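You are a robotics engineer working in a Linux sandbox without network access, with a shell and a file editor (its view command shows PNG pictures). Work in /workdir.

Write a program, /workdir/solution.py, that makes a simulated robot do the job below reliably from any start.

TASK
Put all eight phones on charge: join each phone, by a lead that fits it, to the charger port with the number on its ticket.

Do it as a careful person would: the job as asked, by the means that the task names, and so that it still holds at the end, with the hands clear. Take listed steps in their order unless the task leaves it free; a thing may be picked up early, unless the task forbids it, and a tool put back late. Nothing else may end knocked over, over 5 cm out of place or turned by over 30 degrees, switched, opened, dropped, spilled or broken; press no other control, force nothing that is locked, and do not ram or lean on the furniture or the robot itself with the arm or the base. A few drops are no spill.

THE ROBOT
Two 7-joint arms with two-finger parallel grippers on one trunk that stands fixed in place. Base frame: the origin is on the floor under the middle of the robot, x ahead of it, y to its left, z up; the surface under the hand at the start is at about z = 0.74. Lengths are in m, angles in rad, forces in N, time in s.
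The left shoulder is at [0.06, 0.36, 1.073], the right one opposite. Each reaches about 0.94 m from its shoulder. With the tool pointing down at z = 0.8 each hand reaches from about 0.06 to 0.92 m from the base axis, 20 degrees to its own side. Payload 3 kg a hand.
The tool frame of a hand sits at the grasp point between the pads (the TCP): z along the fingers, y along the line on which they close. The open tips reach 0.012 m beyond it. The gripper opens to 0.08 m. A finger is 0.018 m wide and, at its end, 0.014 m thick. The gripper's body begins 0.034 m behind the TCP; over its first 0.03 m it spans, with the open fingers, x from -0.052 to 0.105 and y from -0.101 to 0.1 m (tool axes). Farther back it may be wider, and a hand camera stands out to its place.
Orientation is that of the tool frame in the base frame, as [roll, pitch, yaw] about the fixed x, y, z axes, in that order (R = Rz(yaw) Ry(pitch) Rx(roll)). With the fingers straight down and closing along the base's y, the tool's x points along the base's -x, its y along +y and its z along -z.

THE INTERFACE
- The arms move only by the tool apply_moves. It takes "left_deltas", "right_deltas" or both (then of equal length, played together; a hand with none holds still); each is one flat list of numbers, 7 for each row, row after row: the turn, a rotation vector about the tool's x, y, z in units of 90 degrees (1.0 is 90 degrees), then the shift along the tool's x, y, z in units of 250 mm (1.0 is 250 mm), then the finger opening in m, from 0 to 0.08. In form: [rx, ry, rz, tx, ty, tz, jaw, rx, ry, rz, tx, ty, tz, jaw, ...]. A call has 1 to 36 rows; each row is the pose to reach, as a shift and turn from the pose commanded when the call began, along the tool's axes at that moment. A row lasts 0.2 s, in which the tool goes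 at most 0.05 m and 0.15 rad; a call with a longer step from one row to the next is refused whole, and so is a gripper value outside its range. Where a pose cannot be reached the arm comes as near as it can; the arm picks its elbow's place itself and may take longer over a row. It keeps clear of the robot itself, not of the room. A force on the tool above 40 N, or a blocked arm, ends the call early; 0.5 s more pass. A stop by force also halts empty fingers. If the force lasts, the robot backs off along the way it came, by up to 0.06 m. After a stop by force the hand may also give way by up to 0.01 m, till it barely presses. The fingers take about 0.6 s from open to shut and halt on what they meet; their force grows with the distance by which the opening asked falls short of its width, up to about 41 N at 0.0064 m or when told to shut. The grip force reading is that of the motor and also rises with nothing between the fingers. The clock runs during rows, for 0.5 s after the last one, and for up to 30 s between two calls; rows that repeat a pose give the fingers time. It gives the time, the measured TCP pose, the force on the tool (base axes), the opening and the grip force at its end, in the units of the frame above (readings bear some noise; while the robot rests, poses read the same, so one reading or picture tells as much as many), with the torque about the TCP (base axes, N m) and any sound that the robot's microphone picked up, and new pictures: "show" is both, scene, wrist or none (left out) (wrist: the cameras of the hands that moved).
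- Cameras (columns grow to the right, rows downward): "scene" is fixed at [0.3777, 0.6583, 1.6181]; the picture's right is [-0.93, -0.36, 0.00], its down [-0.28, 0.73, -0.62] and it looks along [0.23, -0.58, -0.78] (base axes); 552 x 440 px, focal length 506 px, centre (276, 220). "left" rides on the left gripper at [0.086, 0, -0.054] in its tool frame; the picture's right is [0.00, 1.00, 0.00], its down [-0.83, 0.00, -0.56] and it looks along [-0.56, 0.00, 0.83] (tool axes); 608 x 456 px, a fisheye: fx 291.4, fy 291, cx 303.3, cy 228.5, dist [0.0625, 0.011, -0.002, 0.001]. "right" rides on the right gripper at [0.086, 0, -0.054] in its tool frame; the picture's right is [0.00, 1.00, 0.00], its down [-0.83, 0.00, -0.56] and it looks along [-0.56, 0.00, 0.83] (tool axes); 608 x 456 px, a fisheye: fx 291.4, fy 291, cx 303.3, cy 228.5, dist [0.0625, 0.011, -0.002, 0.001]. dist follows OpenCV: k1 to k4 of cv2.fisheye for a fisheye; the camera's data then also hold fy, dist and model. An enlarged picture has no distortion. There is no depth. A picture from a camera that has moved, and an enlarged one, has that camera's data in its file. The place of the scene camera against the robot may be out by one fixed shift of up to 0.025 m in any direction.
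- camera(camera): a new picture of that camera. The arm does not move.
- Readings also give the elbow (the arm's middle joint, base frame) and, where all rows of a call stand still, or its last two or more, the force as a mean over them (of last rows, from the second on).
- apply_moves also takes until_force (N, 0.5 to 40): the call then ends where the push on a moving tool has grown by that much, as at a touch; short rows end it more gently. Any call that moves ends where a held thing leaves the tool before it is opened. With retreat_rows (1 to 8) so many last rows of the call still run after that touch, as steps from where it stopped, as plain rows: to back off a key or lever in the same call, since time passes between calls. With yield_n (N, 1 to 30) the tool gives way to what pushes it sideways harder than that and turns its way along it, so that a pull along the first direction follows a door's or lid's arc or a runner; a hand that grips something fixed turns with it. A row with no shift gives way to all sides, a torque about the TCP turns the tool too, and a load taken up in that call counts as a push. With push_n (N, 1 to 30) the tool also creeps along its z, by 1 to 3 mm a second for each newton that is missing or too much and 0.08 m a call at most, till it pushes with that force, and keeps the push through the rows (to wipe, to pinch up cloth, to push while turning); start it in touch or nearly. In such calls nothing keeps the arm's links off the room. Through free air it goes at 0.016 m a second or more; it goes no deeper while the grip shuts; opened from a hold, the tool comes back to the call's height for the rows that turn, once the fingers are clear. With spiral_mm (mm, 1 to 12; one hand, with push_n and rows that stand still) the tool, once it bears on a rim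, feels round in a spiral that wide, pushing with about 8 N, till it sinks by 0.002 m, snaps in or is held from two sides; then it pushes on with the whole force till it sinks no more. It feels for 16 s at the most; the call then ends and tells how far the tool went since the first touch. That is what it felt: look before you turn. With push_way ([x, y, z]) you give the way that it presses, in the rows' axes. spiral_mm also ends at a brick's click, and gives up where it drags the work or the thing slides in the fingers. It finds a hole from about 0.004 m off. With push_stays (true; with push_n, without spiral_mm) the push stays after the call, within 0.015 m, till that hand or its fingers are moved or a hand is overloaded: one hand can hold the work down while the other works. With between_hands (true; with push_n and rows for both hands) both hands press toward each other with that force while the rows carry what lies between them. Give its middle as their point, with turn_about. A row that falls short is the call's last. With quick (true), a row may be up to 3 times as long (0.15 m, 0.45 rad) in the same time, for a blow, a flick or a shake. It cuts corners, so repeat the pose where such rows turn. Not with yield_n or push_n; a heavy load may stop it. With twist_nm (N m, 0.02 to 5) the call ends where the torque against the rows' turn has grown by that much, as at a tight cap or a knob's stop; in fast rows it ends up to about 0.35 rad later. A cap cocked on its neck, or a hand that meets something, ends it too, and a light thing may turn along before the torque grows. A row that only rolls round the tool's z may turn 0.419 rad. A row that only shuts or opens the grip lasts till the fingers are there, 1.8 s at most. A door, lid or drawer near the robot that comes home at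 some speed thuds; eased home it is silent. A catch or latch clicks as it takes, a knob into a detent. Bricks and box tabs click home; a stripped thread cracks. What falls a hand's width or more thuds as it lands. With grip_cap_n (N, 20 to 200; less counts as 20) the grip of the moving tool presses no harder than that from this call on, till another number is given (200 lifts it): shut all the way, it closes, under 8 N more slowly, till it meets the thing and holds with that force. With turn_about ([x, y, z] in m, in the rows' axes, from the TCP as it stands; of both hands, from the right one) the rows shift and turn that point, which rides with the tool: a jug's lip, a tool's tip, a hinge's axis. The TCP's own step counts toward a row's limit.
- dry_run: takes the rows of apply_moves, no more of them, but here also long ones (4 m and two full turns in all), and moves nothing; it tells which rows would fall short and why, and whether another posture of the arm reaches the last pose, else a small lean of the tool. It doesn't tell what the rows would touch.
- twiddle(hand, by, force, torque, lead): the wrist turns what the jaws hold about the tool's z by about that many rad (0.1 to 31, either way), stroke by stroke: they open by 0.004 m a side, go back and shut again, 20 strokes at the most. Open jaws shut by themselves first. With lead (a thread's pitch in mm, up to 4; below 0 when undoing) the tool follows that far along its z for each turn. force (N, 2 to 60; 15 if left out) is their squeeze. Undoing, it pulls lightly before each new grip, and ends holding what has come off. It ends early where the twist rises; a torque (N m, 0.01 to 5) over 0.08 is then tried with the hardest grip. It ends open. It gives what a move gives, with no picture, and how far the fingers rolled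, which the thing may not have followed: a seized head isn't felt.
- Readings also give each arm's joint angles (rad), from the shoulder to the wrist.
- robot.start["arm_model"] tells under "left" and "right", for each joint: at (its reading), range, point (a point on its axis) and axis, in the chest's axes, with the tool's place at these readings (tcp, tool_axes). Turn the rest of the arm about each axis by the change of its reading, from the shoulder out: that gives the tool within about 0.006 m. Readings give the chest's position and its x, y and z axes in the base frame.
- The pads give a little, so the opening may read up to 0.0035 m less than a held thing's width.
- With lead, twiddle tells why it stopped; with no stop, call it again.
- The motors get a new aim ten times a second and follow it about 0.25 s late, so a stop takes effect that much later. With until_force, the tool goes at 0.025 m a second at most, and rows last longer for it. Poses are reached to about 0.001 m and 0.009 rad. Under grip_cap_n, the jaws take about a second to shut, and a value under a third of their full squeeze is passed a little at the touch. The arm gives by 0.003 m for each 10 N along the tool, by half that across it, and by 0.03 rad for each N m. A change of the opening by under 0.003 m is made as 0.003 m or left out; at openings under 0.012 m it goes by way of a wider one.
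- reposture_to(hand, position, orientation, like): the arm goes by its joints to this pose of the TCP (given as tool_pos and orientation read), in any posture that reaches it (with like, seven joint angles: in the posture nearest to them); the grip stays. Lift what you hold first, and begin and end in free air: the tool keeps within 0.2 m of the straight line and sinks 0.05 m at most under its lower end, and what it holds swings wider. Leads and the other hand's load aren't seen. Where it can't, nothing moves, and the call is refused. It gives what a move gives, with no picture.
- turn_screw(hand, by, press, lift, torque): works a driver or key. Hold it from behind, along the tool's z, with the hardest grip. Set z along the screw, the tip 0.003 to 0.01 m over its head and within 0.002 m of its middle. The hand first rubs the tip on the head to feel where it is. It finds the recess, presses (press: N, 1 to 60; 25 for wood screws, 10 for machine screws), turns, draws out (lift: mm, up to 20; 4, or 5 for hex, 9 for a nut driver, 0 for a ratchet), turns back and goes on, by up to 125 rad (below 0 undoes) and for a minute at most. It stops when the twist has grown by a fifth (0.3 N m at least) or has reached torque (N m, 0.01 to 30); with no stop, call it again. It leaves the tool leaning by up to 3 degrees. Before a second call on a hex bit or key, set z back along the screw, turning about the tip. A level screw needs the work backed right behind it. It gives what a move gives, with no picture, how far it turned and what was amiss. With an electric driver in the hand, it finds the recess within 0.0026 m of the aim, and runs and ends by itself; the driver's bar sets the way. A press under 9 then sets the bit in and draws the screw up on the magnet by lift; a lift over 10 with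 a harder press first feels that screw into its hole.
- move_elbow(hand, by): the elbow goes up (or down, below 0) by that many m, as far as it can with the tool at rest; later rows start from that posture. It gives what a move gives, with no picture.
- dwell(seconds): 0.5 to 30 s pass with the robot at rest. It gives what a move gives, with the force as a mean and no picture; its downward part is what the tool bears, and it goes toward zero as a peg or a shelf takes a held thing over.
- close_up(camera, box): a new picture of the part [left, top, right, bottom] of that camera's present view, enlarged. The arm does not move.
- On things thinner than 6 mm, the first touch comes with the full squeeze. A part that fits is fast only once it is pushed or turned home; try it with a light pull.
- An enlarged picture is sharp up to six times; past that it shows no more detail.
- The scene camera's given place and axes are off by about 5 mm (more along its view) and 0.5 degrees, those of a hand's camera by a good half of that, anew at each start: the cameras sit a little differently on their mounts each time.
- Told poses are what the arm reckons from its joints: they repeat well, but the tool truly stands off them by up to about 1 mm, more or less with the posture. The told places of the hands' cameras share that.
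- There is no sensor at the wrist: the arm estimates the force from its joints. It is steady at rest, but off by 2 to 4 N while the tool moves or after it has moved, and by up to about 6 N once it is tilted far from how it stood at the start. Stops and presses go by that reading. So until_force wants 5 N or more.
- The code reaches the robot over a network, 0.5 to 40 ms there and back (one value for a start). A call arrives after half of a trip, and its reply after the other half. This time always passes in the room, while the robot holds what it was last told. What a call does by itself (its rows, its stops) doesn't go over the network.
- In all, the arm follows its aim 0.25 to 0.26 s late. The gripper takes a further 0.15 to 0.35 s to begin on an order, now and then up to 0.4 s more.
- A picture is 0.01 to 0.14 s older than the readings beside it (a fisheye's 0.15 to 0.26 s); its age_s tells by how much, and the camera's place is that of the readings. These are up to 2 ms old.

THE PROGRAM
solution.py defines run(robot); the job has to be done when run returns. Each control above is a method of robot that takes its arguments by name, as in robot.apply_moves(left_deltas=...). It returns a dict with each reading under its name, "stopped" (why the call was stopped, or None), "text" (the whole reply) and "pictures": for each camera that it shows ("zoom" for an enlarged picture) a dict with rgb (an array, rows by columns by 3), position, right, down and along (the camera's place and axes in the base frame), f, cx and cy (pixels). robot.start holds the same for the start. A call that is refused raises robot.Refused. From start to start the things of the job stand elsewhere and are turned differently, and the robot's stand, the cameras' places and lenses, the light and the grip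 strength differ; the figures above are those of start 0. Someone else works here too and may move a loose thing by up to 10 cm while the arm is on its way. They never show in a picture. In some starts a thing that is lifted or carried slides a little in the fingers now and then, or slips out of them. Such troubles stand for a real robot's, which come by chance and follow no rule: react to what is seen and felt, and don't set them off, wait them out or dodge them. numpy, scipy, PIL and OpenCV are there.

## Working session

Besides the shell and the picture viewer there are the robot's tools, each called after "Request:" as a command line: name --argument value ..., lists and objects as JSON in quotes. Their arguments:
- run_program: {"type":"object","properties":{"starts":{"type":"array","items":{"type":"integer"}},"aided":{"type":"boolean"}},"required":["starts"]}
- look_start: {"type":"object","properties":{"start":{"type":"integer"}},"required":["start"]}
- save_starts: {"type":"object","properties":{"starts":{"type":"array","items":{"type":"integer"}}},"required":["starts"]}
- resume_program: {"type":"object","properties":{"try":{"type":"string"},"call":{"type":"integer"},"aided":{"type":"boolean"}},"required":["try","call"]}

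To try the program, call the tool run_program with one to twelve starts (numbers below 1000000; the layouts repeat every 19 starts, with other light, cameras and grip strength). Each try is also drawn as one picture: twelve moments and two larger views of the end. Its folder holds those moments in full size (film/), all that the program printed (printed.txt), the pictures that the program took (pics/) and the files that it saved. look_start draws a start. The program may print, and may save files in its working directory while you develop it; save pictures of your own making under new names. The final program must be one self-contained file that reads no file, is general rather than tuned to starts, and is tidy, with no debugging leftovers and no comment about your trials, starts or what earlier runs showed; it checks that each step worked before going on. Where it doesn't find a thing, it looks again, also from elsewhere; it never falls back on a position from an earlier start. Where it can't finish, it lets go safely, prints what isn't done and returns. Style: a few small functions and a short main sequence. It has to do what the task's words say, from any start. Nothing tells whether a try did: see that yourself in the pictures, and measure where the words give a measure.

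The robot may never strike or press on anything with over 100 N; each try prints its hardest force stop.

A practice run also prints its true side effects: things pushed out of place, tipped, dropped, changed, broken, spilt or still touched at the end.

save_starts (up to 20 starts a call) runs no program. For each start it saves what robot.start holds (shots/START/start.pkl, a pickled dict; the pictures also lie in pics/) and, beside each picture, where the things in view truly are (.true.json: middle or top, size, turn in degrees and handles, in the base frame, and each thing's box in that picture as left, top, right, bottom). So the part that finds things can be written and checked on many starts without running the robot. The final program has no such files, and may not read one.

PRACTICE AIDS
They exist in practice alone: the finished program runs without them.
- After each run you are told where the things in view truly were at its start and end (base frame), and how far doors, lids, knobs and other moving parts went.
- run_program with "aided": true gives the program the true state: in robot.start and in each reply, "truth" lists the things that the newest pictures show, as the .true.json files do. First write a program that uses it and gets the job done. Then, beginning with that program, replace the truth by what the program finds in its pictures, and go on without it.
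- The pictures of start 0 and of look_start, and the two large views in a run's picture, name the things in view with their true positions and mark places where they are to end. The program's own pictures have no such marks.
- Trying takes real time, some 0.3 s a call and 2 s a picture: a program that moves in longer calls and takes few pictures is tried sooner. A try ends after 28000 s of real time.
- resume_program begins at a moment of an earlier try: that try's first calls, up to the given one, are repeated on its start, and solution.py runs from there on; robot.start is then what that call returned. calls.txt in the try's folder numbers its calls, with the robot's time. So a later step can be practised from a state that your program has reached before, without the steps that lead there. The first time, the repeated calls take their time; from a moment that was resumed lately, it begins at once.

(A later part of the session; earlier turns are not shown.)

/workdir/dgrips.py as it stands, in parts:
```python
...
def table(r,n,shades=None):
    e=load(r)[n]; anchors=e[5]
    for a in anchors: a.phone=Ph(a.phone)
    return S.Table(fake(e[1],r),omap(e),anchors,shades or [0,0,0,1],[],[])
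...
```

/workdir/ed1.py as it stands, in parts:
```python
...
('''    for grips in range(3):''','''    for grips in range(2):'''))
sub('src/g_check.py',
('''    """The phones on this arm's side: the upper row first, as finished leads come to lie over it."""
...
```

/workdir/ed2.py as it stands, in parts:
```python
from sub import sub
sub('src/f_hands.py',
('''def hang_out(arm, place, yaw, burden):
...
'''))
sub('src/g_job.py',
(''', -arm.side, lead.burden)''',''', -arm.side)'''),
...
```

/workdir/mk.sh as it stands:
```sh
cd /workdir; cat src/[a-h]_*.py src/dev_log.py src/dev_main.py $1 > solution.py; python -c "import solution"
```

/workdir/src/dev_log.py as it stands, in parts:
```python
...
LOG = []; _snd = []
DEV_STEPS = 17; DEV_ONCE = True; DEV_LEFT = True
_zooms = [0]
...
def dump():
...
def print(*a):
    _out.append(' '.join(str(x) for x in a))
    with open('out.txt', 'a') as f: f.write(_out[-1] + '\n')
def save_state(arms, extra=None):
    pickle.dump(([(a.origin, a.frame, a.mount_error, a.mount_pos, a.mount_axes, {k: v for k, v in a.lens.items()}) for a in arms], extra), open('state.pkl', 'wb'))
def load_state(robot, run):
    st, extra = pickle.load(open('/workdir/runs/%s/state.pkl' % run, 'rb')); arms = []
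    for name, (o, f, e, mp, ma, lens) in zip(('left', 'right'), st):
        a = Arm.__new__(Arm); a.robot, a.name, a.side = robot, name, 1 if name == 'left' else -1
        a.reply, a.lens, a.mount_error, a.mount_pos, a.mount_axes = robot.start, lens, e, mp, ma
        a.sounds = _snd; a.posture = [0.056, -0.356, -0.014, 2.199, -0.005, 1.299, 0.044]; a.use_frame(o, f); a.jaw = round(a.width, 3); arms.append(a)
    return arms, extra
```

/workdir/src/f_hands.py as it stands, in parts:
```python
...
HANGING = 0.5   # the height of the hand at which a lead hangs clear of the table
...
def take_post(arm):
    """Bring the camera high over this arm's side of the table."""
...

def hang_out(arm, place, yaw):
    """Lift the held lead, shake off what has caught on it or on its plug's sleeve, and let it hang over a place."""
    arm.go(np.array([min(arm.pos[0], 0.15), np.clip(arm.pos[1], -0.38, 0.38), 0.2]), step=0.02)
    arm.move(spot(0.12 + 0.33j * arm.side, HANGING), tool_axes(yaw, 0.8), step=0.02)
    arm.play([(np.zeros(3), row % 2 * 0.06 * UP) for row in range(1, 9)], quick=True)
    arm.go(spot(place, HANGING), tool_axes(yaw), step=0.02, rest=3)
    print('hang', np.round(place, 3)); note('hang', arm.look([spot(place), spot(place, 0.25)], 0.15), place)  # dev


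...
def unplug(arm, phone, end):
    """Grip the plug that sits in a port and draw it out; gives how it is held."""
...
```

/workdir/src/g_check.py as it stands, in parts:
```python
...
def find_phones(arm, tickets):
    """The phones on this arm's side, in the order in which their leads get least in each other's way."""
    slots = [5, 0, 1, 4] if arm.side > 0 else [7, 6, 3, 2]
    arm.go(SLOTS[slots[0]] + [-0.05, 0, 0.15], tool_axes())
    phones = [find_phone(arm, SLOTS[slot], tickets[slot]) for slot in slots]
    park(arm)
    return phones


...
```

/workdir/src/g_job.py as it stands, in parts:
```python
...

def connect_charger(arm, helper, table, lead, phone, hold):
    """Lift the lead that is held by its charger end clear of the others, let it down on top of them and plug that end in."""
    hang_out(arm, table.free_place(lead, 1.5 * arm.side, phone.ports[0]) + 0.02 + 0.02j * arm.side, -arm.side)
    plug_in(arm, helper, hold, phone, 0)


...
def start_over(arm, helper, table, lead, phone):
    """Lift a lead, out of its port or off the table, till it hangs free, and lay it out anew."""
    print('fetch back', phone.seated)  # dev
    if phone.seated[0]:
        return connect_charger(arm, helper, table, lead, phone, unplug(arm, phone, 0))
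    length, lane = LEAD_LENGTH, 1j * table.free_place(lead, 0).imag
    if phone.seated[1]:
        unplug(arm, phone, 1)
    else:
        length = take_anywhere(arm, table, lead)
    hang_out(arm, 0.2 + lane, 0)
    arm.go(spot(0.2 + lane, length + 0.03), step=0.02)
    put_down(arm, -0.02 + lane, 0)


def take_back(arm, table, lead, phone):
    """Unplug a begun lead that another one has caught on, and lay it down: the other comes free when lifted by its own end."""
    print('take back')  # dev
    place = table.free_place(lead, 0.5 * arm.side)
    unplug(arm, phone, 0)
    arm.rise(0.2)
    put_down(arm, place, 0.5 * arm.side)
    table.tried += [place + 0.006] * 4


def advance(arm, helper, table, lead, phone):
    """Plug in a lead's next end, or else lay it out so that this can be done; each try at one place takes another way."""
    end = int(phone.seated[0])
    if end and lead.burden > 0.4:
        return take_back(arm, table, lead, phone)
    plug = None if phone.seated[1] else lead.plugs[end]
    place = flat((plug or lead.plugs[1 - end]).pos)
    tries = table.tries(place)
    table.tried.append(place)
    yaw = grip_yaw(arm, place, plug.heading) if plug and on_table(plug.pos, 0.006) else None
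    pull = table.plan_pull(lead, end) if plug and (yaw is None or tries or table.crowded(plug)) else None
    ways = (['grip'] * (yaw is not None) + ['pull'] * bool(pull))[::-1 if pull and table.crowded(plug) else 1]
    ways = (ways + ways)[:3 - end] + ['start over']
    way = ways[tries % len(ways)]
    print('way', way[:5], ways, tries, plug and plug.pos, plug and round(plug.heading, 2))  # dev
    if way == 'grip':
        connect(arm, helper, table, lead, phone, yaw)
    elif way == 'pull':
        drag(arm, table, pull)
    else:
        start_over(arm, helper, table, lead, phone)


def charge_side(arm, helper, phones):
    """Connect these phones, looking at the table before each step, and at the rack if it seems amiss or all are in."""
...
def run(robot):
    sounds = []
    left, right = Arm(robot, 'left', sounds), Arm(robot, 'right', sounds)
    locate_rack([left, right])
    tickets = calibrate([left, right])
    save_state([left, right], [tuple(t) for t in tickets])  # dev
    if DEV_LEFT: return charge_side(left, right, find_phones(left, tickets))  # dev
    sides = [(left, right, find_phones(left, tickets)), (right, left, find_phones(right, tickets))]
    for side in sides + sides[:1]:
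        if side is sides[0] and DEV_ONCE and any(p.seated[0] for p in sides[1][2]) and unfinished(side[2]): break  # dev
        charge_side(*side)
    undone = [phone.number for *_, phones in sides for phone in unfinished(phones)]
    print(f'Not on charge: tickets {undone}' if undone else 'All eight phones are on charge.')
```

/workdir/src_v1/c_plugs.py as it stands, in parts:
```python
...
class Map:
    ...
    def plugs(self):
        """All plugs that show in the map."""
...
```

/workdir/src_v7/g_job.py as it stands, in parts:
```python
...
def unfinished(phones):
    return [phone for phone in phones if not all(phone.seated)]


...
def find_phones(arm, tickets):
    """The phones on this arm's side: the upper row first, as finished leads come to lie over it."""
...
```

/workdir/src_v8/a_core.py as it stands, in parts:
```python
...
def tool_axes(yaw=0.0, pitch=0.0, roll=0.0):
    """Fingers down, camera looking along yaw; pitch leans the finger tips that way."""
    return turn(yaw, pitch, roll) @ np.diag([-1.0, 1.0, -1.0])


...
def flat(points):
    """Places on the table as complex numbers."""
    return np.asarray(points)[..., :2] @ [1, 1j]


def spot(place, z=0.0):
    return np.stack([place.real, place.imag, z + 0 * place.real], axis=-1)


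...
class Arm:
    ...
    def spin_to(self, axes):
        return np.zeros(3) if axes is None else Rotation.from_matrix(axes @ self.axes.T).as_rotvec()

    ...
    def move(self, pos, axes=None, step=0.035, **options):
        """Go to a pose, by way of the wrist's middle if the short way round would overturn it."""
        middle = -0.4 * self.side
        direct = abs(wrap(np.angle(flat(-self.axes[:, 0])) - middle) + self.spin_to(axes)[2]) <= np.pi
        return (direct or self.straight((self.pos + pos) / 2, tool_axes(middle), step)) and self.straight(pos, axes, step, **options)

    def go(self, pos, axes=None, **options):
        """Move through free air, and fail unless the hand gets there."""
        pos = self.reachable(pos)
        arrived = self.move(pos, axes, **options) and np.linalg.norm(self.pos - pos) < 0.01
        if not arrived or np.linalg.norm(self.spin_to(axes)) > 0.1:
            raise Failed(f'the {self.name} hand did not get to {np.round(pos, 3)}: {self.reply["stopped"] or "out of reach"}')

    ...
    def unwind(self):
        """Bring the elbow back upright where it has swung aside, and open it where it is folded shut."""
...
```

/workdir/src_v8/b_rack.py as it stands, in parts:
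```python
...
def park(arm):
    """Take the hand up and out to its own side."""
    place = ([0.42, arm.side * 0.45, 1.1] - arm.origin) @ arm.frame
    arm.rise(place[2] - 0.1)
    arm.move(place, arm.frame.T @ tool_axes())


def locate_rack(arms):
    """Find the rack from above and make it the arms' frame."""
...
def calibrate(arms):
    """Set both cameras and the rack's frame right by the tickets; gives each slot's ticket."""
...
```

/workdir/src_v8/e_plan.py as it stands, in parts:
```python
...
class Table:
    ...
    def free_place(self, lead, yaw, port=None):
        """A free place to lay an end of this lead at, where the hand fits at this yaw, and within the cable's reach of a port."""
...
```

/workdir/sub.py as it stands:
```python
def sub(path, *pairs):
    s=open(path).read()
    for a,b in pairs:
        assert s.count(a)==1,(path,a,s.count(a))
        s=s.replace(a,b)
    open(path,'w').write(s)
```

```bash
cd /workdir; cat > ed3.py <<'E'
from sub import sub
sub('src/f_hands.py',
('''def hang_out(arm, place, yaw):
    """Lift the held lead, shake off what has caught on it or on its plug's sleeve, and let it hang over a place."""
    arm.go(np.array([min(arm.pos[0], 0.15), np.clip(arm.pos[1], -0.38, 0.38), 0.2]), step=0.02)
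    arm.move(spot(0.12 + 0.33j * arm.side, HANGING), tool_axes(yaw, 0.8), step=0.02)
''','''def hang_out(arm, place, yaw, upend=False):
    """Lift the held lead, shake off others that have caught on it, and let it hang over a place.

    If its plug is upended on the way, a loop that lies over the plug's sleeve slides off."""
    middle = spot(0.12 + 0.33j * arm.side, HANGING)
    arm.go(np.array([min(arm.pos[0], 0.15), np.clip(arm.pos[1], -0.38, 0.38), 0.2]), step=0.02)
    arm.go(middle, tool_axes(yaw), step=0.02)
    if upend:
        arm.move(middle - [0, 0.06 * arm.side, 0], tool_axes(-1.2 * arm.side, 1.5), rest=3)
        print('upended', arm.spin_to(tool_axes(-1.2 * arm.side, 1.5)).round(2), arm.reply[arm.name + '_joint angles'])  # dev
        arm.move(middle, tool_axes(yaw))
        arm.unwind()
'''))
sub('src/g_job.py',
('''def connect_charger(arm, helper, table, lead, phone, hold):''','''def connect_charger(arm, helper, table, lead, phone, hold, upend=False):'''),
('''    hang_out(arm, table.free_place(lead, 1.5 * arm.side, phone.ports[0]) + 0.02 + 0.02j * arm.side, -arm.side)''',
'''    hang_out(arm, table.free_place(lead, 1.5 * arm.side, phone.ports[0]) + 0.02 + 0.02j * arm.side, -arm.side, upend)'''),
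('''phone, unplug(arm, phone, 0))''','''phone, unplug(arm, phone, 0), upend=True)'''),
('''    if end and lead.burden > 0.4:
        return take_back(arm, table, lead, phone)
    plug = None if phone.seated[1] else lead.plugs[end]
    place = flat((plug or lead.plugs[1 - end]).pos)
    tries = table.tries(place)
    table.tried.append(place)
''','''    plug = None if phone.seated[1] else lead.plugs[end]
    place = flat((plug or lead.plugs[1 - end]).pos)
    tries = table.tries(place)
    table.tried.append(place)
    if end and (lead.burden > 0.4 or (tries % 3 == 2 and not plug)):
        return take_back(arm, table, lead, phone)
'''),
('''    """Unplug a begun lead that another one has caught on, and lay it down: the other comes free when lifted by its own end."""''',
'''    """Unplug a begun lead that has caught on another, and lay it down: the other comes free when lifted by its own end."""'''))
sub('src/g_check.py',
('''    """The phones on this arm's side, in the order in which their leads get least in each other's way."""
    slots = [5, 0, 1, 4] if arm.side > 0 else [7, 6, 3, 2]''','''    """The phones on this arm's side, in the order of work; the outer upper one is last, as all leads get drawn across it."""
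    slots = [5, 0, 1, 4] if arm.side > 0 else [6, 3, 2, 7]'''))
sub('src/dev_log.py',('DEV_LEFT = True','DEV_LEFT = False'))
E
python ed3.py; cat > src/x_exp53.py <<'E'

def run(robot):
    try:
        arms, _ = load_state(robot, RUN_)
        for arm in arms:
            arm.jaw = 0.01; take_post(arm)
            arm.go(np.array([0.16, arm.side * 0.05, 0.15]), tool_axes())
            hang_out(arm, 0.14 + 0.4j * arm.side, -arm.side, True); print(arm.reply[arm.name + '_joint angles'], arm.reply['time'])
            park(arm)
    finally: dump()
E
(cat src/x_exp53.py; echo "RUN_='082_start50'") > src/x_tmp.py; sh mk.sh src/x_tmp.py
```

```text
(no output)
```

Request:
resume_program --try "082_start50" --call 2

```text
start 50: the program ran to its end; ended at 52 s after 22 calls; force stops 0; side effects: none; picture: runs/088_start50/film.png
truly, at the start (base frame, m): short white lead middle [0.412, 0.207, 0.742]; white usb a plug middle [0.558, 0.209, 0.744], turned -102.0 degrees; white usb c plug middle [0.516, 0.183, 0.743], turned -96.0 degrees; short white lead middle [0.307, -0.38, 0.742]; white usb a plug middle [0.462, -0.419, 0.744], turned -109.0 degrees; white usb c plug middle [0.389, -0.428, 0.743], turned -109.0 degrees; short black lead middle [0.298, 0.356, 0.739]; black usb a plug middle [0.441, 0.286, 0.744], turned -121.0 degrees; black round plug middle [0.369, 0.292, 0.745], turned -121.0 degrees; short white lead middle [0.289, -0.476, 0.741]; white usb a plug middle [0.448, -0.463, 0.744], turned -90.0 degrees; white usb c plug middle [0.382, -0.495, 0.743], turned -90.0 degrees; short white lead middle [0.299, 0.261, 0.742]; white usb a plug middle [0.46, 0.239, 0.744], turned -103.0 degrees; white usb c plug middle [0.372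, 0.193, 0.744], turned -107.0 degrees; short black lead middle [0.46, -0.349, 0.742]
truly, at the end (base frame, m): short white lead middle [0.412, 0.207, 0.742]; white usb a plug middle [0.558, 0.209, 0.744], turned -102.0 degrees; white usb c plug middle [0.516, 0.183, 0.743], turned -96.0 degrees; short white lead middle [0.307, -0.38, 0.742]; white usb a plug middle [0.462, -0.419, 0.744], turned -109.0 degrees; white usb c plug middle [0.389, -0.428, 0.743], turned -109.0 degrees; short black lead middle [0.298, 0.356, 0.739]; black usb a plug middle [0.441, 0.286, 0.744], turned -121.0 degrees; black round plug middle [0.369, 0.292, 0.745], turned -121.0 degrees; short white lead middle [0.289, -0.476, 0.741]; white usb a plug middle [0.448, -0.463, 0.744], turned -90.0 degrees; white usb c plug middle [0.382, -0.495, 0.743], turned -90.0 degrees; short white lead middle [0.299, 0.261, 0.742]; white usb a plug middle [0.46, 0.239, 0.744], turned -103.0 degrees; white usb c plug middle [0.372, 0.193, 0.744], turned -107.0 degrees; short black lead middle [0.46, -0.349, 0.742]
```

```bash
cd /workdir; cat runs/088_start50/out.txt
```

```text
upended [-0.  0. -0.] [1.342, -0.915, -0.822, 2.553, 1.368, 0.314, -2.051]
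hang (0.14+0.4j)
[0.41, -0.314, -0.185, 1.967, -0.059, 1.484, -0.759] 25.5
upended [-0. -0.  0.] [0.602, -0.728, -0.948, 2.438, 1.021, 1.18, -1.888]
hang (0.14-0.4j)
[0.15, -0.271, -0.428, 1.902, -0.113, 1.489, -1.257] 49.4
```

```bash
cd /workdir; cat > ed4.py <<'E'
from sub import sub
sub('src/g_job.py',
('''def run(robot):
    sounds = []''','''def report(phones):
    undone, astray = ([phone.number for phone in some] for some in (unfinished(phones), filter(lambda phone: phone.astray, phones)))
    print(f'Not on charge: tickets {undone}' if undone else 'All eight phones are on charge.')
    if astray:
        print(f'Not back in their cradles: tickets {astray}')


def run(robot):
    sounds = []'''),
('''    locate_rack([left, right])
    tickets = calibrate([left, right])
    save_state([left, right], [tuple(t) for t in tickets])  # dev
    if DEV_LEFT: return charge_side(left, right, find_phones(left, tickets))  # dev
    sides = [(left, right, find_phones(left, tickets)), (right, left, find_phones(right, tickets))]
''','''    try:
        locate_rack([left, right])
        tickets = calibrate([left, right])
        save_state([left, right], [tuple(t) for t in tickets])  # dev
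        if DEV_LEFT: return charge_side(left, right, find_phones(left, tickets))  # dev
        sides = [(left, right, find_phones(left, tickets)), (right, left, find_phones(right, tickets))]
    except Failed as failure:
        return print(f'No phone is on charge: {failure}')
'''),
('''    undone = [phone.number for *_, phones in sides for phone in unfinished(phones)]
    print(f'Not on charge: tickets {undone}' if undone else 'All eight phones are on charge.')
''','''    report(sides[0][2] + sides[1][2])
'''))
E
python ed4.py; sed -i 's/^DEV_STEPS = 17/DEV_STEPS = 19/' src/dev_log.py; sh mk.sh; tail -32 src/g_job.py
```

```text
            advance(arm, helper, table, *choose(table, phones))
            if np.sum([phone.seated for phone in phones]) > seated:
                tried.clear()
        except Failed as failure:
            print(f'{failure}; looking again')
            give_up(arm)
    rackview(arm)  # dev
    park(arm)


def report(phones):
    undone, astray = ([phone.number for phone in some] for some in (unfinished(phones), filter(lambda phone: phone.astray, phones)))
    print(f'Not on charge: tickets {undone}' if undone else 'All eight phones are on charge.')
    if astray:
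        print(f'Not back in their cradles: tickets {astray}')


def run(robot):
    sounds = []
    left, right = Arm(robot, 'left', sounds), Arm(robot, 'right', sounds)
    try:
        locate_rack([left, right])
        tickets = calibrate([left, right])
        save_state([left, right], [tuple(t) for t in tickets])  # dev
        if DEV_LEFT: return charge_side(left, right, find_phones(left, tickets))  # dev
        sides = [(left, right, find_phones(left, tickets)), (right, left, find_phones(right, tickets))]
    except Failed as failure:
        return print(f'No phone is on charge: {failure}')
    for side in sides + sides[:1]:
        if side is sides[0] and DEV_ONCE and any(p.seated[0] for p in sides[1][2]) and unfinished(side[2]): break  # dev
        charge_side(*side)
    report(sides[0][2] + sides[1][2])
```

Request:
run_program --starts '[52,53,54,55,56,57]'

```text
start 52: the program ran to its end; ended at 1017 s after 765 calls; force stops 0; side effects: none; picture: runs/089_start52/film.png
truly, at the start (base frame, m): short white lead middle [0.6, 0.245, 0.742]; white usb a plug middle [0.76, 0.254, 0.744], turned -97.0 degrees; white usb c plug middle [0.69, 0.231, 0.743], turned -97.0 degrees; short white lead middle [0.532, -0.378, 0.742]; white usb a plug middle [0.689, -0.349, 0.744], turned -85.0 degrees; white usb c plug middle [0.626, -0.387, 0.743], turned -85.0 degrees; short black lead middle [0.556, 0.39, 0.742]; black usb a plug middle [0.713, 0.359, 0.744], turned -106.0 degrees; black round plug middle [0.641, 0.346, 0.745], turned -106.0 degrees; short white lead middle [0.531, -0.419, 0.742]; white usb a plug middle [0.69, -0.399, 0.744], turned -97.0 degrees; white usb c plug middle [0.62, -0.423, 0.743], turned -97.0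 degrees; short white lead middle [0.542, 0.335, 0.742]; white usb a plug middle [0.693, 0.282, 0.744], turned -114.0 degrees; white usb c plug middle [0.619, 0.28, 0.743], turned -114.0 degrees; short black lead middle [0.462, -0.311, 0.741]
truly, at the end (base frame, m): short white lead middle [0.566, 0.035, 0.794]; white usb a plug middle [0.735, -0.027, 0.876], turned -90.0 degrees; white usb c plug middle [0.512, 0.057, 0.769], turned -90.0 degrees; short white lead middle [0.6, -0.189, 0.817]; white usb a plug middle [0.735, -0.091, 0.876], turned -90.0 degrees; white usb c plug middle [0.612, -0.207, 0.819], turned -90.0 degrees; short black lead middle [0.619, 0.047, 0.809]; black usb a plug middle [0.735, 0.005, 0.876], turned -90.0 degrees; black round plug middle [0.614, -0.031, 0.822], turned -90.0 degrees; short white lead middle [0.589, -0.185, 0.808]; white usb a plug middle [0.735, -0.155, 0.876], turned -89.0 degrees; white usb c plug middle [0.611, -0.119, 0.819], turned -89.0 degrees; short white lead middle [0.569, 0.047, 0.796]; white usb a plug middle [0.735, 0.037, 0.876], turned -91.0 degrees; white usb c plug middle [0.512, -0.032, 0.769], turned -90.0 degrees; short black lead middle [0.566, -0.149, 0.801]

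start 53: the program ran to its end; ended at 1151 s after 821 calls; force stops 0; side effects: none; picture: runs/089_start53/film.png
truly, at the start (base frame, m): short white lead middle [0.609, 0.307, 0.742]; white usb a plug middle [0.769, 0.309, 0.744], turned -94.0 degrees; white usb c plug middle [0.701, 0.282, 0.743], turned -94.0 degrees; short white lead middle [0.62, -0.316, 0.742]; white usb a plug middle [0.77, -0.26, 0.744], turned -74.0 degrees; white usb c plug middle [0.715, -0.309, 0.743], turned -75.0 degrees; short black lead middle [0.675, 0.43, 0.742]; black usb a plug middle [0.833, 0.411, 0.744], turned -102.0 degrees; black round plug middle [0.763, 0.393, 0.745], turned -102.0 degrees; short white lead middle [0.681, -0.299, 0.743]; white usb a plug middle [0.832, -0.337, 0.744], turned -105.0 degrees; white usb c plug middle [0.76, -0.351, 0.743], turned -105.0 degrees; short white lead middle [0.573, 0.36, 0.742]; white usb a plug middle [0.732, 0.356, 0.744], turned -96.0 degrees; white usb c plug middle [0.663, 0.331, 0.743], turned -96.0 degrees; short black lead middle [0.492, -0.215, 0.741]
truly, at the end (base frame, m): short white lead middle [0.62, 0.1, 0.796]; white usb a plug middle [0.785, 0.087, 0.876], turned -90.0 degrees; white usb c plug middle [0.561, 0.019, 0.769], turned -89.0 degrees; short white lead middle [0.631, -0.13, 0.821]; white usb a plug middle [0.785, -0.041, 0.875], turned -90.0 degrees; white usb c plug middle [0.661, -0.157, 0.819], turned -90.0 degrees; short black lead middle [0.645, 0.095, 0.807]; black usb a plug middle [0.785, 0.055, 0.876], turned -91.0 degrees; black round plug middle [0.663, 0.019, 0.822], turned 11.0 degrees; short white lead middle [0.594, -0.15, 0.792]; white usb a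 plug middle [0.785, -0.137, 0.876], turned -90.0 degrees; white usb c plug middle [0.562, -0.157, 0.77], turned -90.0 degrees; short white lead middle [0.617, 0.085, 0.794]; white usb a plug middle [0.785, 0.024, 0.876], turned -93.0 degrees; white usb c plug middle [0.561, 0.107, 0.769], turned -90.0 degrees; short black lead middle [0.612, -0.126, 0.798]

start 54: the program ran to its end; ended at 1087 s after 764 calls; force stops 0; side effects: none; picture: runs/089_start54/film.png
truly, at the start (base frame, m): short white lead middle [0.493, 0.206, 0.742]; white usb a plug middle [0.648, 0.21, 0.744], turned -93.0 degrees; white usb c plug middle [0.589, 0.185, 0.743], turned -95.0 degrees; short white lead middle [0.524, -0.39, 0.743]; white usb a plug middle [0.677, -0.417, 0.744], turned -98.0 degrees; white usb c plug middle [0.616, -0.426, 0.743], turned -108.0 degrees; short black lead middle [0.408, 0.317, 0.742]; black usb a plug middle [0.567, 0.324, 0.744], turned -92.0 degrees; black round plug middle [0.501, 0.295, 0.745], turned -92.0 degrees; short white lead middle [0.448, -0.479, 0.742]; white usb a plug middle [0.607, -0.475, 0.744], turned -94.0 degrees; white usb c plug middle [0.539, -0.503, 0.743], turned -94.0 degrees; short white lead middle [0.448, 0.248, 0.743]; white usb a plug middle [0.608, 0.287, 0.744], turned -81.0 degrees; white usb c plug middle [0.533, 0.247, 0.744], turned -69.0 degrees; short black lead middle [0.544, -0.337, 0.742]
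truly, at the end (base frame, m): short white lead middle [0.519, -0.003, 0.796]; white usb a plug middle [0.685, -0.013, 0.876], turned -91.0 degrees; white usb c plug middle [0.462, -0.081, 0.769], turned -90.0 degrees; short white lead middle [0.539, -0.23, 0.814]; white usb a plug middle [0.685, -0.14, 0.876], turned -91.0 degrees; white usb c plug middle [0.562, -0.256, 0.819], turned -90.0 degrees; short black lead middle [0.568, 0.0, 0.807]; black usb a plug middle [0.685, -0.045, 0.876], turned -91.0 degrees; black round plug middle [0.563, -0.081, 0.822], turned -90.0 degrees; short white lead middle [0.542, -0.223, 0.804]; white usb a plug middle [0.685, -0.206, 0.876], turned -87.0 degrees; white usb c plug middle [0.561, -0.169, 0.819], turned 90.0 degrees; short white lead middle [0.515, -0.017, 0.793]; white usb a plug middle [0.685, -0.076, 0.876], turned -92.0 degrees; white usb c plug middle [0.462, 0.007, 0.769], turned -90.0 degrees; short black lead middle [0.518, -0.223, 0.803]

start 55: the program ran to its end; ended at 1310 s after 982 calls; force stops 0; side effects: none; picture: runs/089_start55/film.png
truly, at the start (base frame, m): short white lead middle [0.545, 0.275, 0.742]; white usb a plug middle [0.699, 0.314, 0.744], turned -81.0 degrees; white usb c plug middle [0.639, 0.272, 0.743], turned -81.0 degrees; short white lead middle [0.459, -0.278, 0.742]; white usb a plug middle [0.616, -0.308, 0.744], turned -106.0 degrees; white usb c plug middle [0.543, -0.321, 0.743], turned -106.0 degrees; short black lead middle [0.507, 0.438, 0.742]; black usb a plug middle [0.659, 0.391, 0.744], turned -112.0 degrees; black round plug middle [0.587, 0.386, 0.745], turned -112.0 degrees; short white lead middle [0.49, -0.354, 0.744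]; white usb a plug middle [0.649, -0.354, 0.744], turned -107.0 degrees; white usb c plug middle [0.577, -0.365, 0.743], turned -107.0 degrees; short white lead middle [0.412, 0.374, 0.742]; white usb a plug middle [0.568, 0.342, 0.744], turned -107.0 degrees; white usb c plug middle [0.495, 0.33, 0.743], turned -107.0 degrees; short black lead middle [0.431, -0.233, 0.743]
truly, at the end (base frame, m): short white lead middle [0.526, 0.105, 0.797]; white usb a plug middle [0.685, 0.087, 0.876], turned -90.0 degrees; white usb c plug middle [0.462, 0.019, 0.769], turned -90.0 degrees; short white lead middle [0.536, -0.134, 0.82]; white usb a plug middle [0.685, -0.041, 0.876], turned -90.0 degrees; white usb c plug middle [0.561, -0.157, 0.819], turned -90.0 degrees; short black lead middle [0.563, 0.096, 0.811]; black usb a plug middle [0.685, 0.055, 0.876], turned -90.0 degrees; black round plug middle [0.563, 0.019, 0.822], turned -90.0 degrees; short white lead middle [0.54, -0.129, 0.814]; white usb a plug middle [0.685, -0.105, 0.876], turned -88.0 degrees; white usb c plug middle [0.55, -0.068, 0.824], turned 90.0 degrees; short white lead middle [0.514, 0.083, 0.793]; white usb a plug middle [0.685, 0.023, 0.876], turned -92.0 degrees; white usb c plug middle [0.461, 0.107, 0.769], turned -90.0 degrees; short black lead middle [0.512, -0.125, 0.798]

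start 56: the program ran to its end; ended at 1032 s after 736 calls; force stops 0; side effects: none; picture: runs/089_start56/film.png
truly, at the start (base frame, m): short white lead middle [0.602, 0.335, 0.743]; white usb a plug middle [0.751, 0.289, 0.744], turned -108.0 degrees; white usb c plug middle [0.677, 0.279, 0.743], turned -108.0 degrees; short white lead middle [0.616, -0.288, 0.742]; white usb a plug middle [0.775, -0.278, 0.744], turned -91.0 degrees; white usb c plug middle [0.708, -0.309, 0.743], turned -91.0 degrees; short black lead middle [0.48, 0.472, 0.736]; black usb a plug middle [0.626, 0.409, 0.744], turned -118.0 degrees; black round plug middle [0.554, 0.412, 0.745], turned -118.0 degrees; short white lead middle [0.53, -0.345, 0.742]; white usb a plug middle [0.689, -0.357, 0.744], turned -99.0 degrees; white usb c plug middle [0.619, -0.378, 0.743], turned -99.0 degrees; short white lead middle [0.464, 0.347, 0.742]; white usb a plug middle [0.623, 0.345, 0.744], turned -96.0 degrees; white usb c plug middle [0.554, 0.322, 0.744], turned -94.0 degrees; short black lead middle [0.554, -0.268, 0.742]
truly, at the end (base frame, m): short white lead middle [0.583, 0.108, 0.806]; white usb a plug middle [0.735, 0.023, 0.876], turned -90.0 degrees; white usb c plug middle [0.511, 0.107, 0.769], turned -89.0 degrees; short white lead middle [0.586, -0.135, 0.818]; white usb a plug middle [0.735, -0.041, 0.876], turned -89.0 degrees; white usb c plug middle [0.612, -0.157, 0.82], turned -90.0 degrees; short black lead middle [0.598, 0.087, 0.81]; black usb a plug middle [0.735, 0.055, 0.876], turned -91.0 degrees; black round plug middle [0.613, 0.019, 0.822], turned -90.0 degrees; short white lead middle [0.592, -0.122, 0.805]; white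 usb a plug middle [0.735, -0.105, 0.876], turned -88.0 degrees; white usb c plug middle [0.611, -0.069, 0.82], turned 90.0 degrees; short white lead middle [0.57, 0.101, 0.796]; white usb a plug middle [0.735, 0.087, 0.876], turned -90.0 degrees; white usb c plug middle [0.51, 0.019, 0.769], turned -89.0 degrees; short black lead middle [0.57, -0.118, 0.795]

start 57: the program ran to its end; ended at 1178 s after 832 calls; force stops 0; side effects: cs phone1 tipped; picture: runs/089_start57/film.png
truly, at the start (base frame, m): short white lead middle [0.493, 0.302, 0.742]; white usb a plug middle [0.651, 0.277, 0.744], turned -104.0 degrees; white usb c plug middle [0.579, 0.262, 0.743], turned -104.0 degrees; short white lead middle [0.606, -0.264, 0.743]; white usb a plug middle [0.756, -0.306, 0.744], turned -107.0 degrees; white usb c plug middle [0.684, -0.316, 0.743], turned -107.0 degrees; short black lead middle [0.517, 0.392, 0.742]; black usb a plug middle [0.677, 0.391, 0.744], turned -95.0 degrees; black round plug middle [0.609, 0.365, 0.745], turned -95.0 degrees; short white lead middle [0.598, -0.33, 0.742]; white usb a plug middle [0.749, -0.38, 0.744], turned -113.0 degrees; white usb c plug middle [0.676, -0.383, 0.743], turned -113.0 degrees; short white lead middle [0.629, 0.409, 0.743]; white usb a plug middle [0.777, 0.359, 0.744], turned -109.0 degrees; white usb c plug middle [0.704, 0.351, 0.743], turned -109.0 degrees; short black lead middle [0.481, -0.249, 0.742]
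truly, at the end (base frame, m): short white lead middle [0.63, 0.094, 0.829]; white usb a plug middle [0.734, -0.008, 0.876], turned -94.0 degrees; white usb c plug middle [0.611, 0.107, 0.819], turned -90.0 degrees; short white lead middle [0.543, -0.142, 0.792]; white usb a plug middle [0.735, -0.137, 0.876], turned -90.0 degrees; white usb c plug middle [0.511, -0.157, 0.77], turned -90.0 degrees; short black lead middle [0.611, 0.101, 0.814]; black usb a plug middle [0.735, 0.055, 0.876], turned -91.0 degrees; black round plug middle [0.611, 0.025, 0.825], turned -94.0 degrees; short white lead middle [0.583, -0.132, 0.823]; white usb a plug middle [0.735, -0.041, 0.875], turned -89.0 degrees; white usb c plug middle [0.611, -0.156, 0.819], turned -90.0 degrees; short white lead middle [0.555, 0.069, 0.794]; white usb a plug middle [0.735, 0.024, 0.876], turned -93.0 degrees; white usb c plug middle [0.512, 0.107, 0.769], turned -90.0 degrees; short black lead middle [0.558, -0.116, 0.796]
```

```bash
cd /workdir; cat > lg2.py <<'E'
import sys,subprocess,re
# only the steps that were not plain
for l in subprocess.run(['python','lg.py']+sys.argv[1:],capture_output=True,text=True).stdout.splitlines():
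    if not l.strip(): continue
    l=re.sub(r' h0\.\d+[+-]0\.\d+| GL[-\d.]+','',l)
    plain=l.startswith('#') and not l.startswith('###') and not re.search(r'\||NO|SWEEP|START|STOP| put|H',l) and l.count(' L')<=1
    if plain: print(' '+(re.findall(r'IN\d+',l) or ['pull'])[0],end='')
    elif l.startswith('   seats') and '|' not in l and not re.search(r'A:|/[1-9]\.\d',l): print(' ok',end='')
    else: print('\n'+l[:260],end='')
print()
E
python lg2.py 089
```

```text
##### 089_start52 IN20 IN21 IN30 IN31 IN10 IN11 pull IN40 IN41 ok ok IN70 IN71 IN80
#88 t627 AC,A*C!,Ar GRIP(0.09,-0.40,-1.55) C r1.56 w6.0 H hw6.0 rw11.0 #92 L0.4 y0.5 s2.9 IN81
#95 t700 AC,Ar GRIP(0.09,-0.24,-0.59) A sk2.4 s0.59 w26.4 | again 14.9 put IN60 pull
#107 t806 AC,A*r GRIP(0.22,-0.38,-2.88) r sk3.1 s0.28 w8.6 put IN61 pull IN50 IN51 ok
   seats 2p:.57/.73/-.5 3p:.71/.75/-.5 1p:.86/.90/.5 4p:.83/.79/-.5 | All eight phones are on charge.
##### 089_start53 IN20 pull IN21 ok IN30 IN31 IN10 IN11 pull IN40 IN41 ok IN70
#83 t579 AC,AC,A*C,Ar GRIP(0.10,-0.40,-1.52) C r0.10 w11.4 H hw6.5 rw11.0 #87 L-1.2 y0.8 s3.9 IN71 IN80
#96 t701 AC,A*C,Ar GRIP(0.09,-0.41,-1.57) C r0.36 w12.2 H hw8.7 rw11.0 #100 L0.6 y0.6 s3.1 IN81 pull IN60
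#112 t849 AC,A*r GRIP(0.10,-0.40,-1.59) r r0.61 s0.36 w12.2 #114 L-0.0 y0.6 s3.7 NO24:11.6 IN61 pull
#120 t918 AC GRIP(0.15,-0.30,0.94) A w15.2 #123 L-3.0 y0.2 s2.3 NO24:8.1 NO33:10.5 #125 L-4.6 y0.2 H hw7.2 rw15.2 #128 L-3.8 y0.4 s12.5 NO24:14. #130 L-4.0 y0.1 | the A plug for ticket 5 did not snap in put IN50 IN51
   seats 7p:.82/.74/.0 8p:.80/.84/.0 6A:.58 6p:.49/.69/.5 5p:.80/.81/-.5
   seats 2p:.58/.75/.0 3p:.77/.75/.0 1p:.84/.91/.0 4p:.79/.78/.0 | All eight phones are on charge.
##### 089_start54 IN20
#15 t126 AC,AC,AC,A*- START | fetch back [True, False] pw15.1 | !! 141.2 left [0.1836 0.0801 0.1441] None ['heard: pop'] | upended [ 0.01 -0.    0.  ] [0.349, -0.222, -0.194, 2.264, 1.733, 1.052, -2.079] #18 L0.0 y-0.1 s3.3 IN20 ok pull IN21 IN30 IN31 IN10 IN11 pull IN40 IN41 ok IN70
#86 t639 AC,AC,A*C!,Ar GRIP(0.09,-0.39,-1.71) C r-1.44 w6.1 H hw6.1 rw11.0 #90 L-2.0 y0.4 s4.4 IN71 IN80
#99 t763 AC,A*C!,Ar GRIP(0.09,-0.41,-1.49) C r-1.57 w6.1 H hw6.1 rw11.0 #103 L-0.2 y-0.1 s2.8 IN81 IN50 IN51 pull IN60 IN61
   tickets [0.85 0.49 0.84 0.86] [(8, 0.65, ([ 0.088,  0.005,  0.066, -0.027, -0.086, -0.008]))] ok
   seats 2p:.48/.81/.0 3p:.69/.73/-.5 1p:.85/.93/-.5 4p:.74/.75/-1.0 | All eight phones are on charge.
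##### 089_start55 IN20 IN21 IN30 IN31 IN10 IN11 pull IN40
#51 t424 A*C GRIP(0.09,0.30,2.61) C sk-3.2 w11.1 put ok IN41 ok IN70 IN71 IN80
#101 t665 AC,A*C!,Ar GRIP(0.09,-0.40,-1.46) C r1.57 w5.9 H hw5.9 rw11.1 | !! 716.8 right [-0.0347 -0.1169  0.0562] None ['heard: pop'] #105 L0.6 y-0.5 s2.3 IN81
   tickets [0.27 0.77 0.91 0.9 ] [(7, 0.97, ([-0.006,  0.004,  0.002, -0.034,  0.019,  0.056]))] | PUT BACK 7 [-0.0061  0.0038  0.002  -0.0339  0.0186  0.0561] True pw0.0 | the C plug for ticket 7 has come out | PUT BACK 7 [-0.0061  0.0038  0.002  -0.0339  0.0 ok
#117 t784 AC,A*-,Ar START | fetch back [True, False] pw15.2 | !! 798.9 right [ 0.1834 -0.0797  0.1434] None ['heard: pop'] | upended [0.01 0.   0.  ] [-0.328, -0.194, 0.079, 2.243, 1.573, 1.438, -2.049] #120 L-1.2 y-0.7 s2.7 IN70 ok
#127 t850 AC,A*-,Ar START | fetch back [True, False] pw15.2 | !! 864.9 right [ 0.1829 -0.0805  0.1443] None ['heard: pop'] | upended [ 0.   -0.   -0.01] [-0.291, -0.187, 0.044, 2.236, 1.564, 1.442, -2.042] #130 L-0.8 y-0.7 s3.5 IN70 ok
#137 t917 AC,A*C,Ar START(0.05,-0.20,-1.19) | fetch back [True, False] pw15.2 | !! 933.4 right [ 0.1833 -0.0799  0.1437] None ['heard: pop'] | upended [ 0. -0. -0.] [-0.244, -0.19, 0.002, 2.241, 1.564, 1.429, -2.044] #140 L-0.6 y-0.8 s3. IN70 ok IN71 pull ok IN60 IN61
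#173 t1161 AC GRIP(0.14,-0.29,0.05) A sk0.7 w15.2 put IN50 IN51 ok
   seats 2p:.54/.74/.0 3p:.73/.77/-1.0 1p:.86/.93/.0 4p:.77/.79/.0 | All eight phones are on charge.
##### 089_start56 IN20 IN21 IN30 IN31 IN10
#37 t317 AC,A*C GRIP(0.10,0.41,1.93) C sk-0.1 low1.5 w10.8 #39 L-1.8 y0.4 s-0.9 NO24:0.4 #41 L1.8 y0.8 SWEEP s0.6 IN11 pull IN40 IN41
   seats 2p:.58/.73/-.5 3p:.74/.77/-.5 1p:.89/.87/1.0 4p:.80/.87/-.5 IN70
#79 t554 AC,AC,A*C!,Ar GRIP(0.09,-0.40,-1.69) C r-1.36 w6.2 H hw6.2 rw11.0 #83 L-0.8 y0.5 s2.2 IN71 IN80
#92 t677 AC,A*C!,Ar GRIP(0.09,-0.40,-1.53) C r-1.57 w6.2 H hw6.2 rw11.0 #96 L0.4 y0.1 s3.2 IN81 pull pull IN60 IN61 IN50 IN51
   tickets [0.75 0.47 0.88 0.78] [(8, 0.67, ([-0.006,  0.085,  0.029,  0.04 , -0.134, -0.162]))] ok
   seats 2p:.55/.76/-.5 3p:.72/.78/-.5 1p:.85/.87/.5 4p:.83/.90/-1.0 | All eight phones are on charge.
##### 089_start57 IN30 pull
#18 t153 AC,AC,A*C!,Ar PULL(0.12,0.36,1.95) c19 0.17,0.26>0.00,0.24 cw0.0 | no grip on the cable alone
#21 t175 AC,AC,A*C!,Ar START(0.12,0.36,1.95) | fetch back [True, False] pw15.3 | !! 190.6 left [0.183  0.0483 0.1447] None ['heard: pop'] | upended [ 0.   -0.01  0.  ] [-0.084, -0.075, -0.019, 2.115, 1.627, 1.302, -2.03] #24 L-0.2 y0.4 s3.4 IN30 ok pull
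#31 t266 AC,AC,A*C!,Ar GRIP(0.11,0.36,1.7) C r-1.57 p-0.11 w6.2 H hw6.2 rw11.2 #35 L0.8 y0.9 s2.9 IN31 IN20 IN21 IN10 IN11
#60 t525 AC GRIP(0.12,0.30,-0.24) A w15.3 | !! 555.3 left [0.1723 0.0148 0.1704] None ['heard: thud'] #63 L-0.4 y0.4 s2.9 IN40
   tickets [ 0.44  0.8  -0.05  0.74] [(2, 0.88, ([-0.001,  0.003,  0.002, -0.059, -0.032,  0.032])), (1, 0.49, ([-0.021, -0.003, -0.011, -1.616, -0.056,  0.273]))]
   seats 2p:.30/.45/-.5 3p:.88/.90/-.5 1p:.03/.15/3.5 IN41
   tickets [ 0.46  0.71 -0.06  0.71] [(2, 0.84, ([-0.001,  0.002,  0.001, -0.058, -0.034,  0.049])), (1, 0.49, ([-0.021, -0.004, -0.011, -1.626, -0.106,  0.248]))]
   seats 2p:.27/.47/-.5 3p:.86/.89/-.5 1p:.03/.15/3.5 4p:.77/.76/-.5 IN70
#102 t697 AC,AC,A*C,Ar GRIP(0.09,-0.40,-1.59) C r0.16 w11.9 H hw6.2 rw11.2 #106 L-1.4 y0.7 s3.5 IN71 pull IN80
#118 t857 AC,A*C,Ar GRIP(0.08,-0.40,-1.78) C r0.55 w12.5 H hw6.2 rw11.2 #122 L-0.8 y-0.7 s5. IN81 pull IN60 IN61 IN50 IN51 ok
   tickets [ 0.49  0.7  -0.05  0.76] [(2, 0.84, ([-0.001,  0.002,  0.002, -0.059, -0.04 ,  0.048])), (1, 0.49, ([-0.021, -0.005, -0.011, -1.627, -0.143,  0.26 ]))]
   seats 2p:.22/.44/-.5 3p:.86/.90/.0 1p:.04/.15/4.0 4p:.79/.73/-.5 | All eight phones are on charge.
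```

```bash
cd /workdir; ls; wc -l src/*.py; ls runs 2>/dev/null | tail; ls -d */ | head -50
```

```text
ba0.pkl
ba0.py
cal_all.pkl
cal_all.py
callof.py
counter.txt
d17.py
dall.py
danch.py
dburden.py
dcheck.py
dclasp.py
dclose.py
ddone.py
dedge.py
dev.py
dfin.py
dfind.py
dfit.py
dfit2.py
dgrips.py
dhand.py
dhang.py
dheld.py
dheld2.py
dleads.py
dlow.py
dmeas.py
dmoved.py
doffers.py
dover.py
dp33.py
dpair.py
dpairs.py
dpairs2.py
dph.py
dph2.py
dph3.py
dplugs.py
dport.py
draw_costs.py
dseat.py
dseat2.py
dside.py
dtag.py
dtest.py
dv.py
dwide.py
dzone.py
e1.py
e2.py
e3.py
ed1.py
ed2.py
ed3.py
ed4.py
ik.py
lg.py
lg2.py
load.py
mk.sh
mkphones.py
ortho0.py
pano.py
pics
ports0.py
ports1.py
runs
rv.py
rv2.py
shots
show.py
solution.py
src
src_v1
src_v2
src_v3
src_v4
src_v5
src_v6
src_v7
src_v8
start0
sub.py
t1.py
tile.py
view
zl.py
   222 src/a_core.py
   185 src/b_rack.py
    35 src/b_ticket.py
   207 src/c_plugs.py
   168 src/d_leads.py
    40 src/dev_log.py
    16 src/dev_main.py
   138 src/e_plan.py
    49 src/explore_base.py
   370 src/f_hands.py
   193 src/g_check.py
   168 src/g_job.py
    69 src/x_exp1.py
    31 src/x_exp10.py
    38 src/x_exp11.py
    34 src/x_exp12.py
    44 src/x_exp13.py
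    11 src/x_exp14.py
    18 src/x_exp15.py
    18 src/x_exp16.py
    15 src/x_exp17.py
    16 src/x_exp18.py
    27 src/x_exp19.py
    16 src/x_exp2.py
     9 src/x_exp20.py
    18 src/x_exp21.py
    20 src/x_exp22.py
    20 src/x_exp23.py
    16 src/x_exp24.py
    13 src/x_exp25.py
    12 src/x_exp26.py
    18 src/x_exp27.py
    22 src/x_exp28.py
     9 src/x_exp29.py
    29 src/x_exp3.py
    12 src/x_exp30.py
    14 src/x_exp31.py
    23 src/x_exp32.py
    30 src/x_exp33.py
    17 src/x_exp34.py
    12 src/x_exp35.py
    12 src/x_exp36.py
    16 src/x_exp37.py
    15 src/x_exp38.py
    20 src/x_exp39.py
    14 src/x_exp4.py
    18 src/x_exp40.py
    37 src/x_exp41.py
    38 src/x_exp42.py
    18 src/x_exp43.py
    32 src/x_exp44.py
    50 src/x_exp45.py
    26 src/x_exp46.py
    12 src/x_exp5.py
    13 src/x_exp50.py
    13 src/x_exp51.py
    24 src/x_exp52.py
    10 src/x_exp53.py
    12 src/x_exp6.py
    30 src/x_exp7.py
    18 src/x_exp8.py
    22 src/x_exp9.py
    55 src/x_help.py
     8 src/x_setup.py
    36 src/x_survey.py
     8 src/x_t.py
    11 src/x_tmp.py
  2990 total
085_start51
086_start51
087_start51
088_start50
089_start52
089_start53
089_start54
089_start55
089_start56
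089_start57
pics/
runs/
shots/
src/
src_v1/
src_v2/
src_v3/
src_v4/
src_v5/
src_v6/
src_v7/
src_v8/
start0/
view/
```

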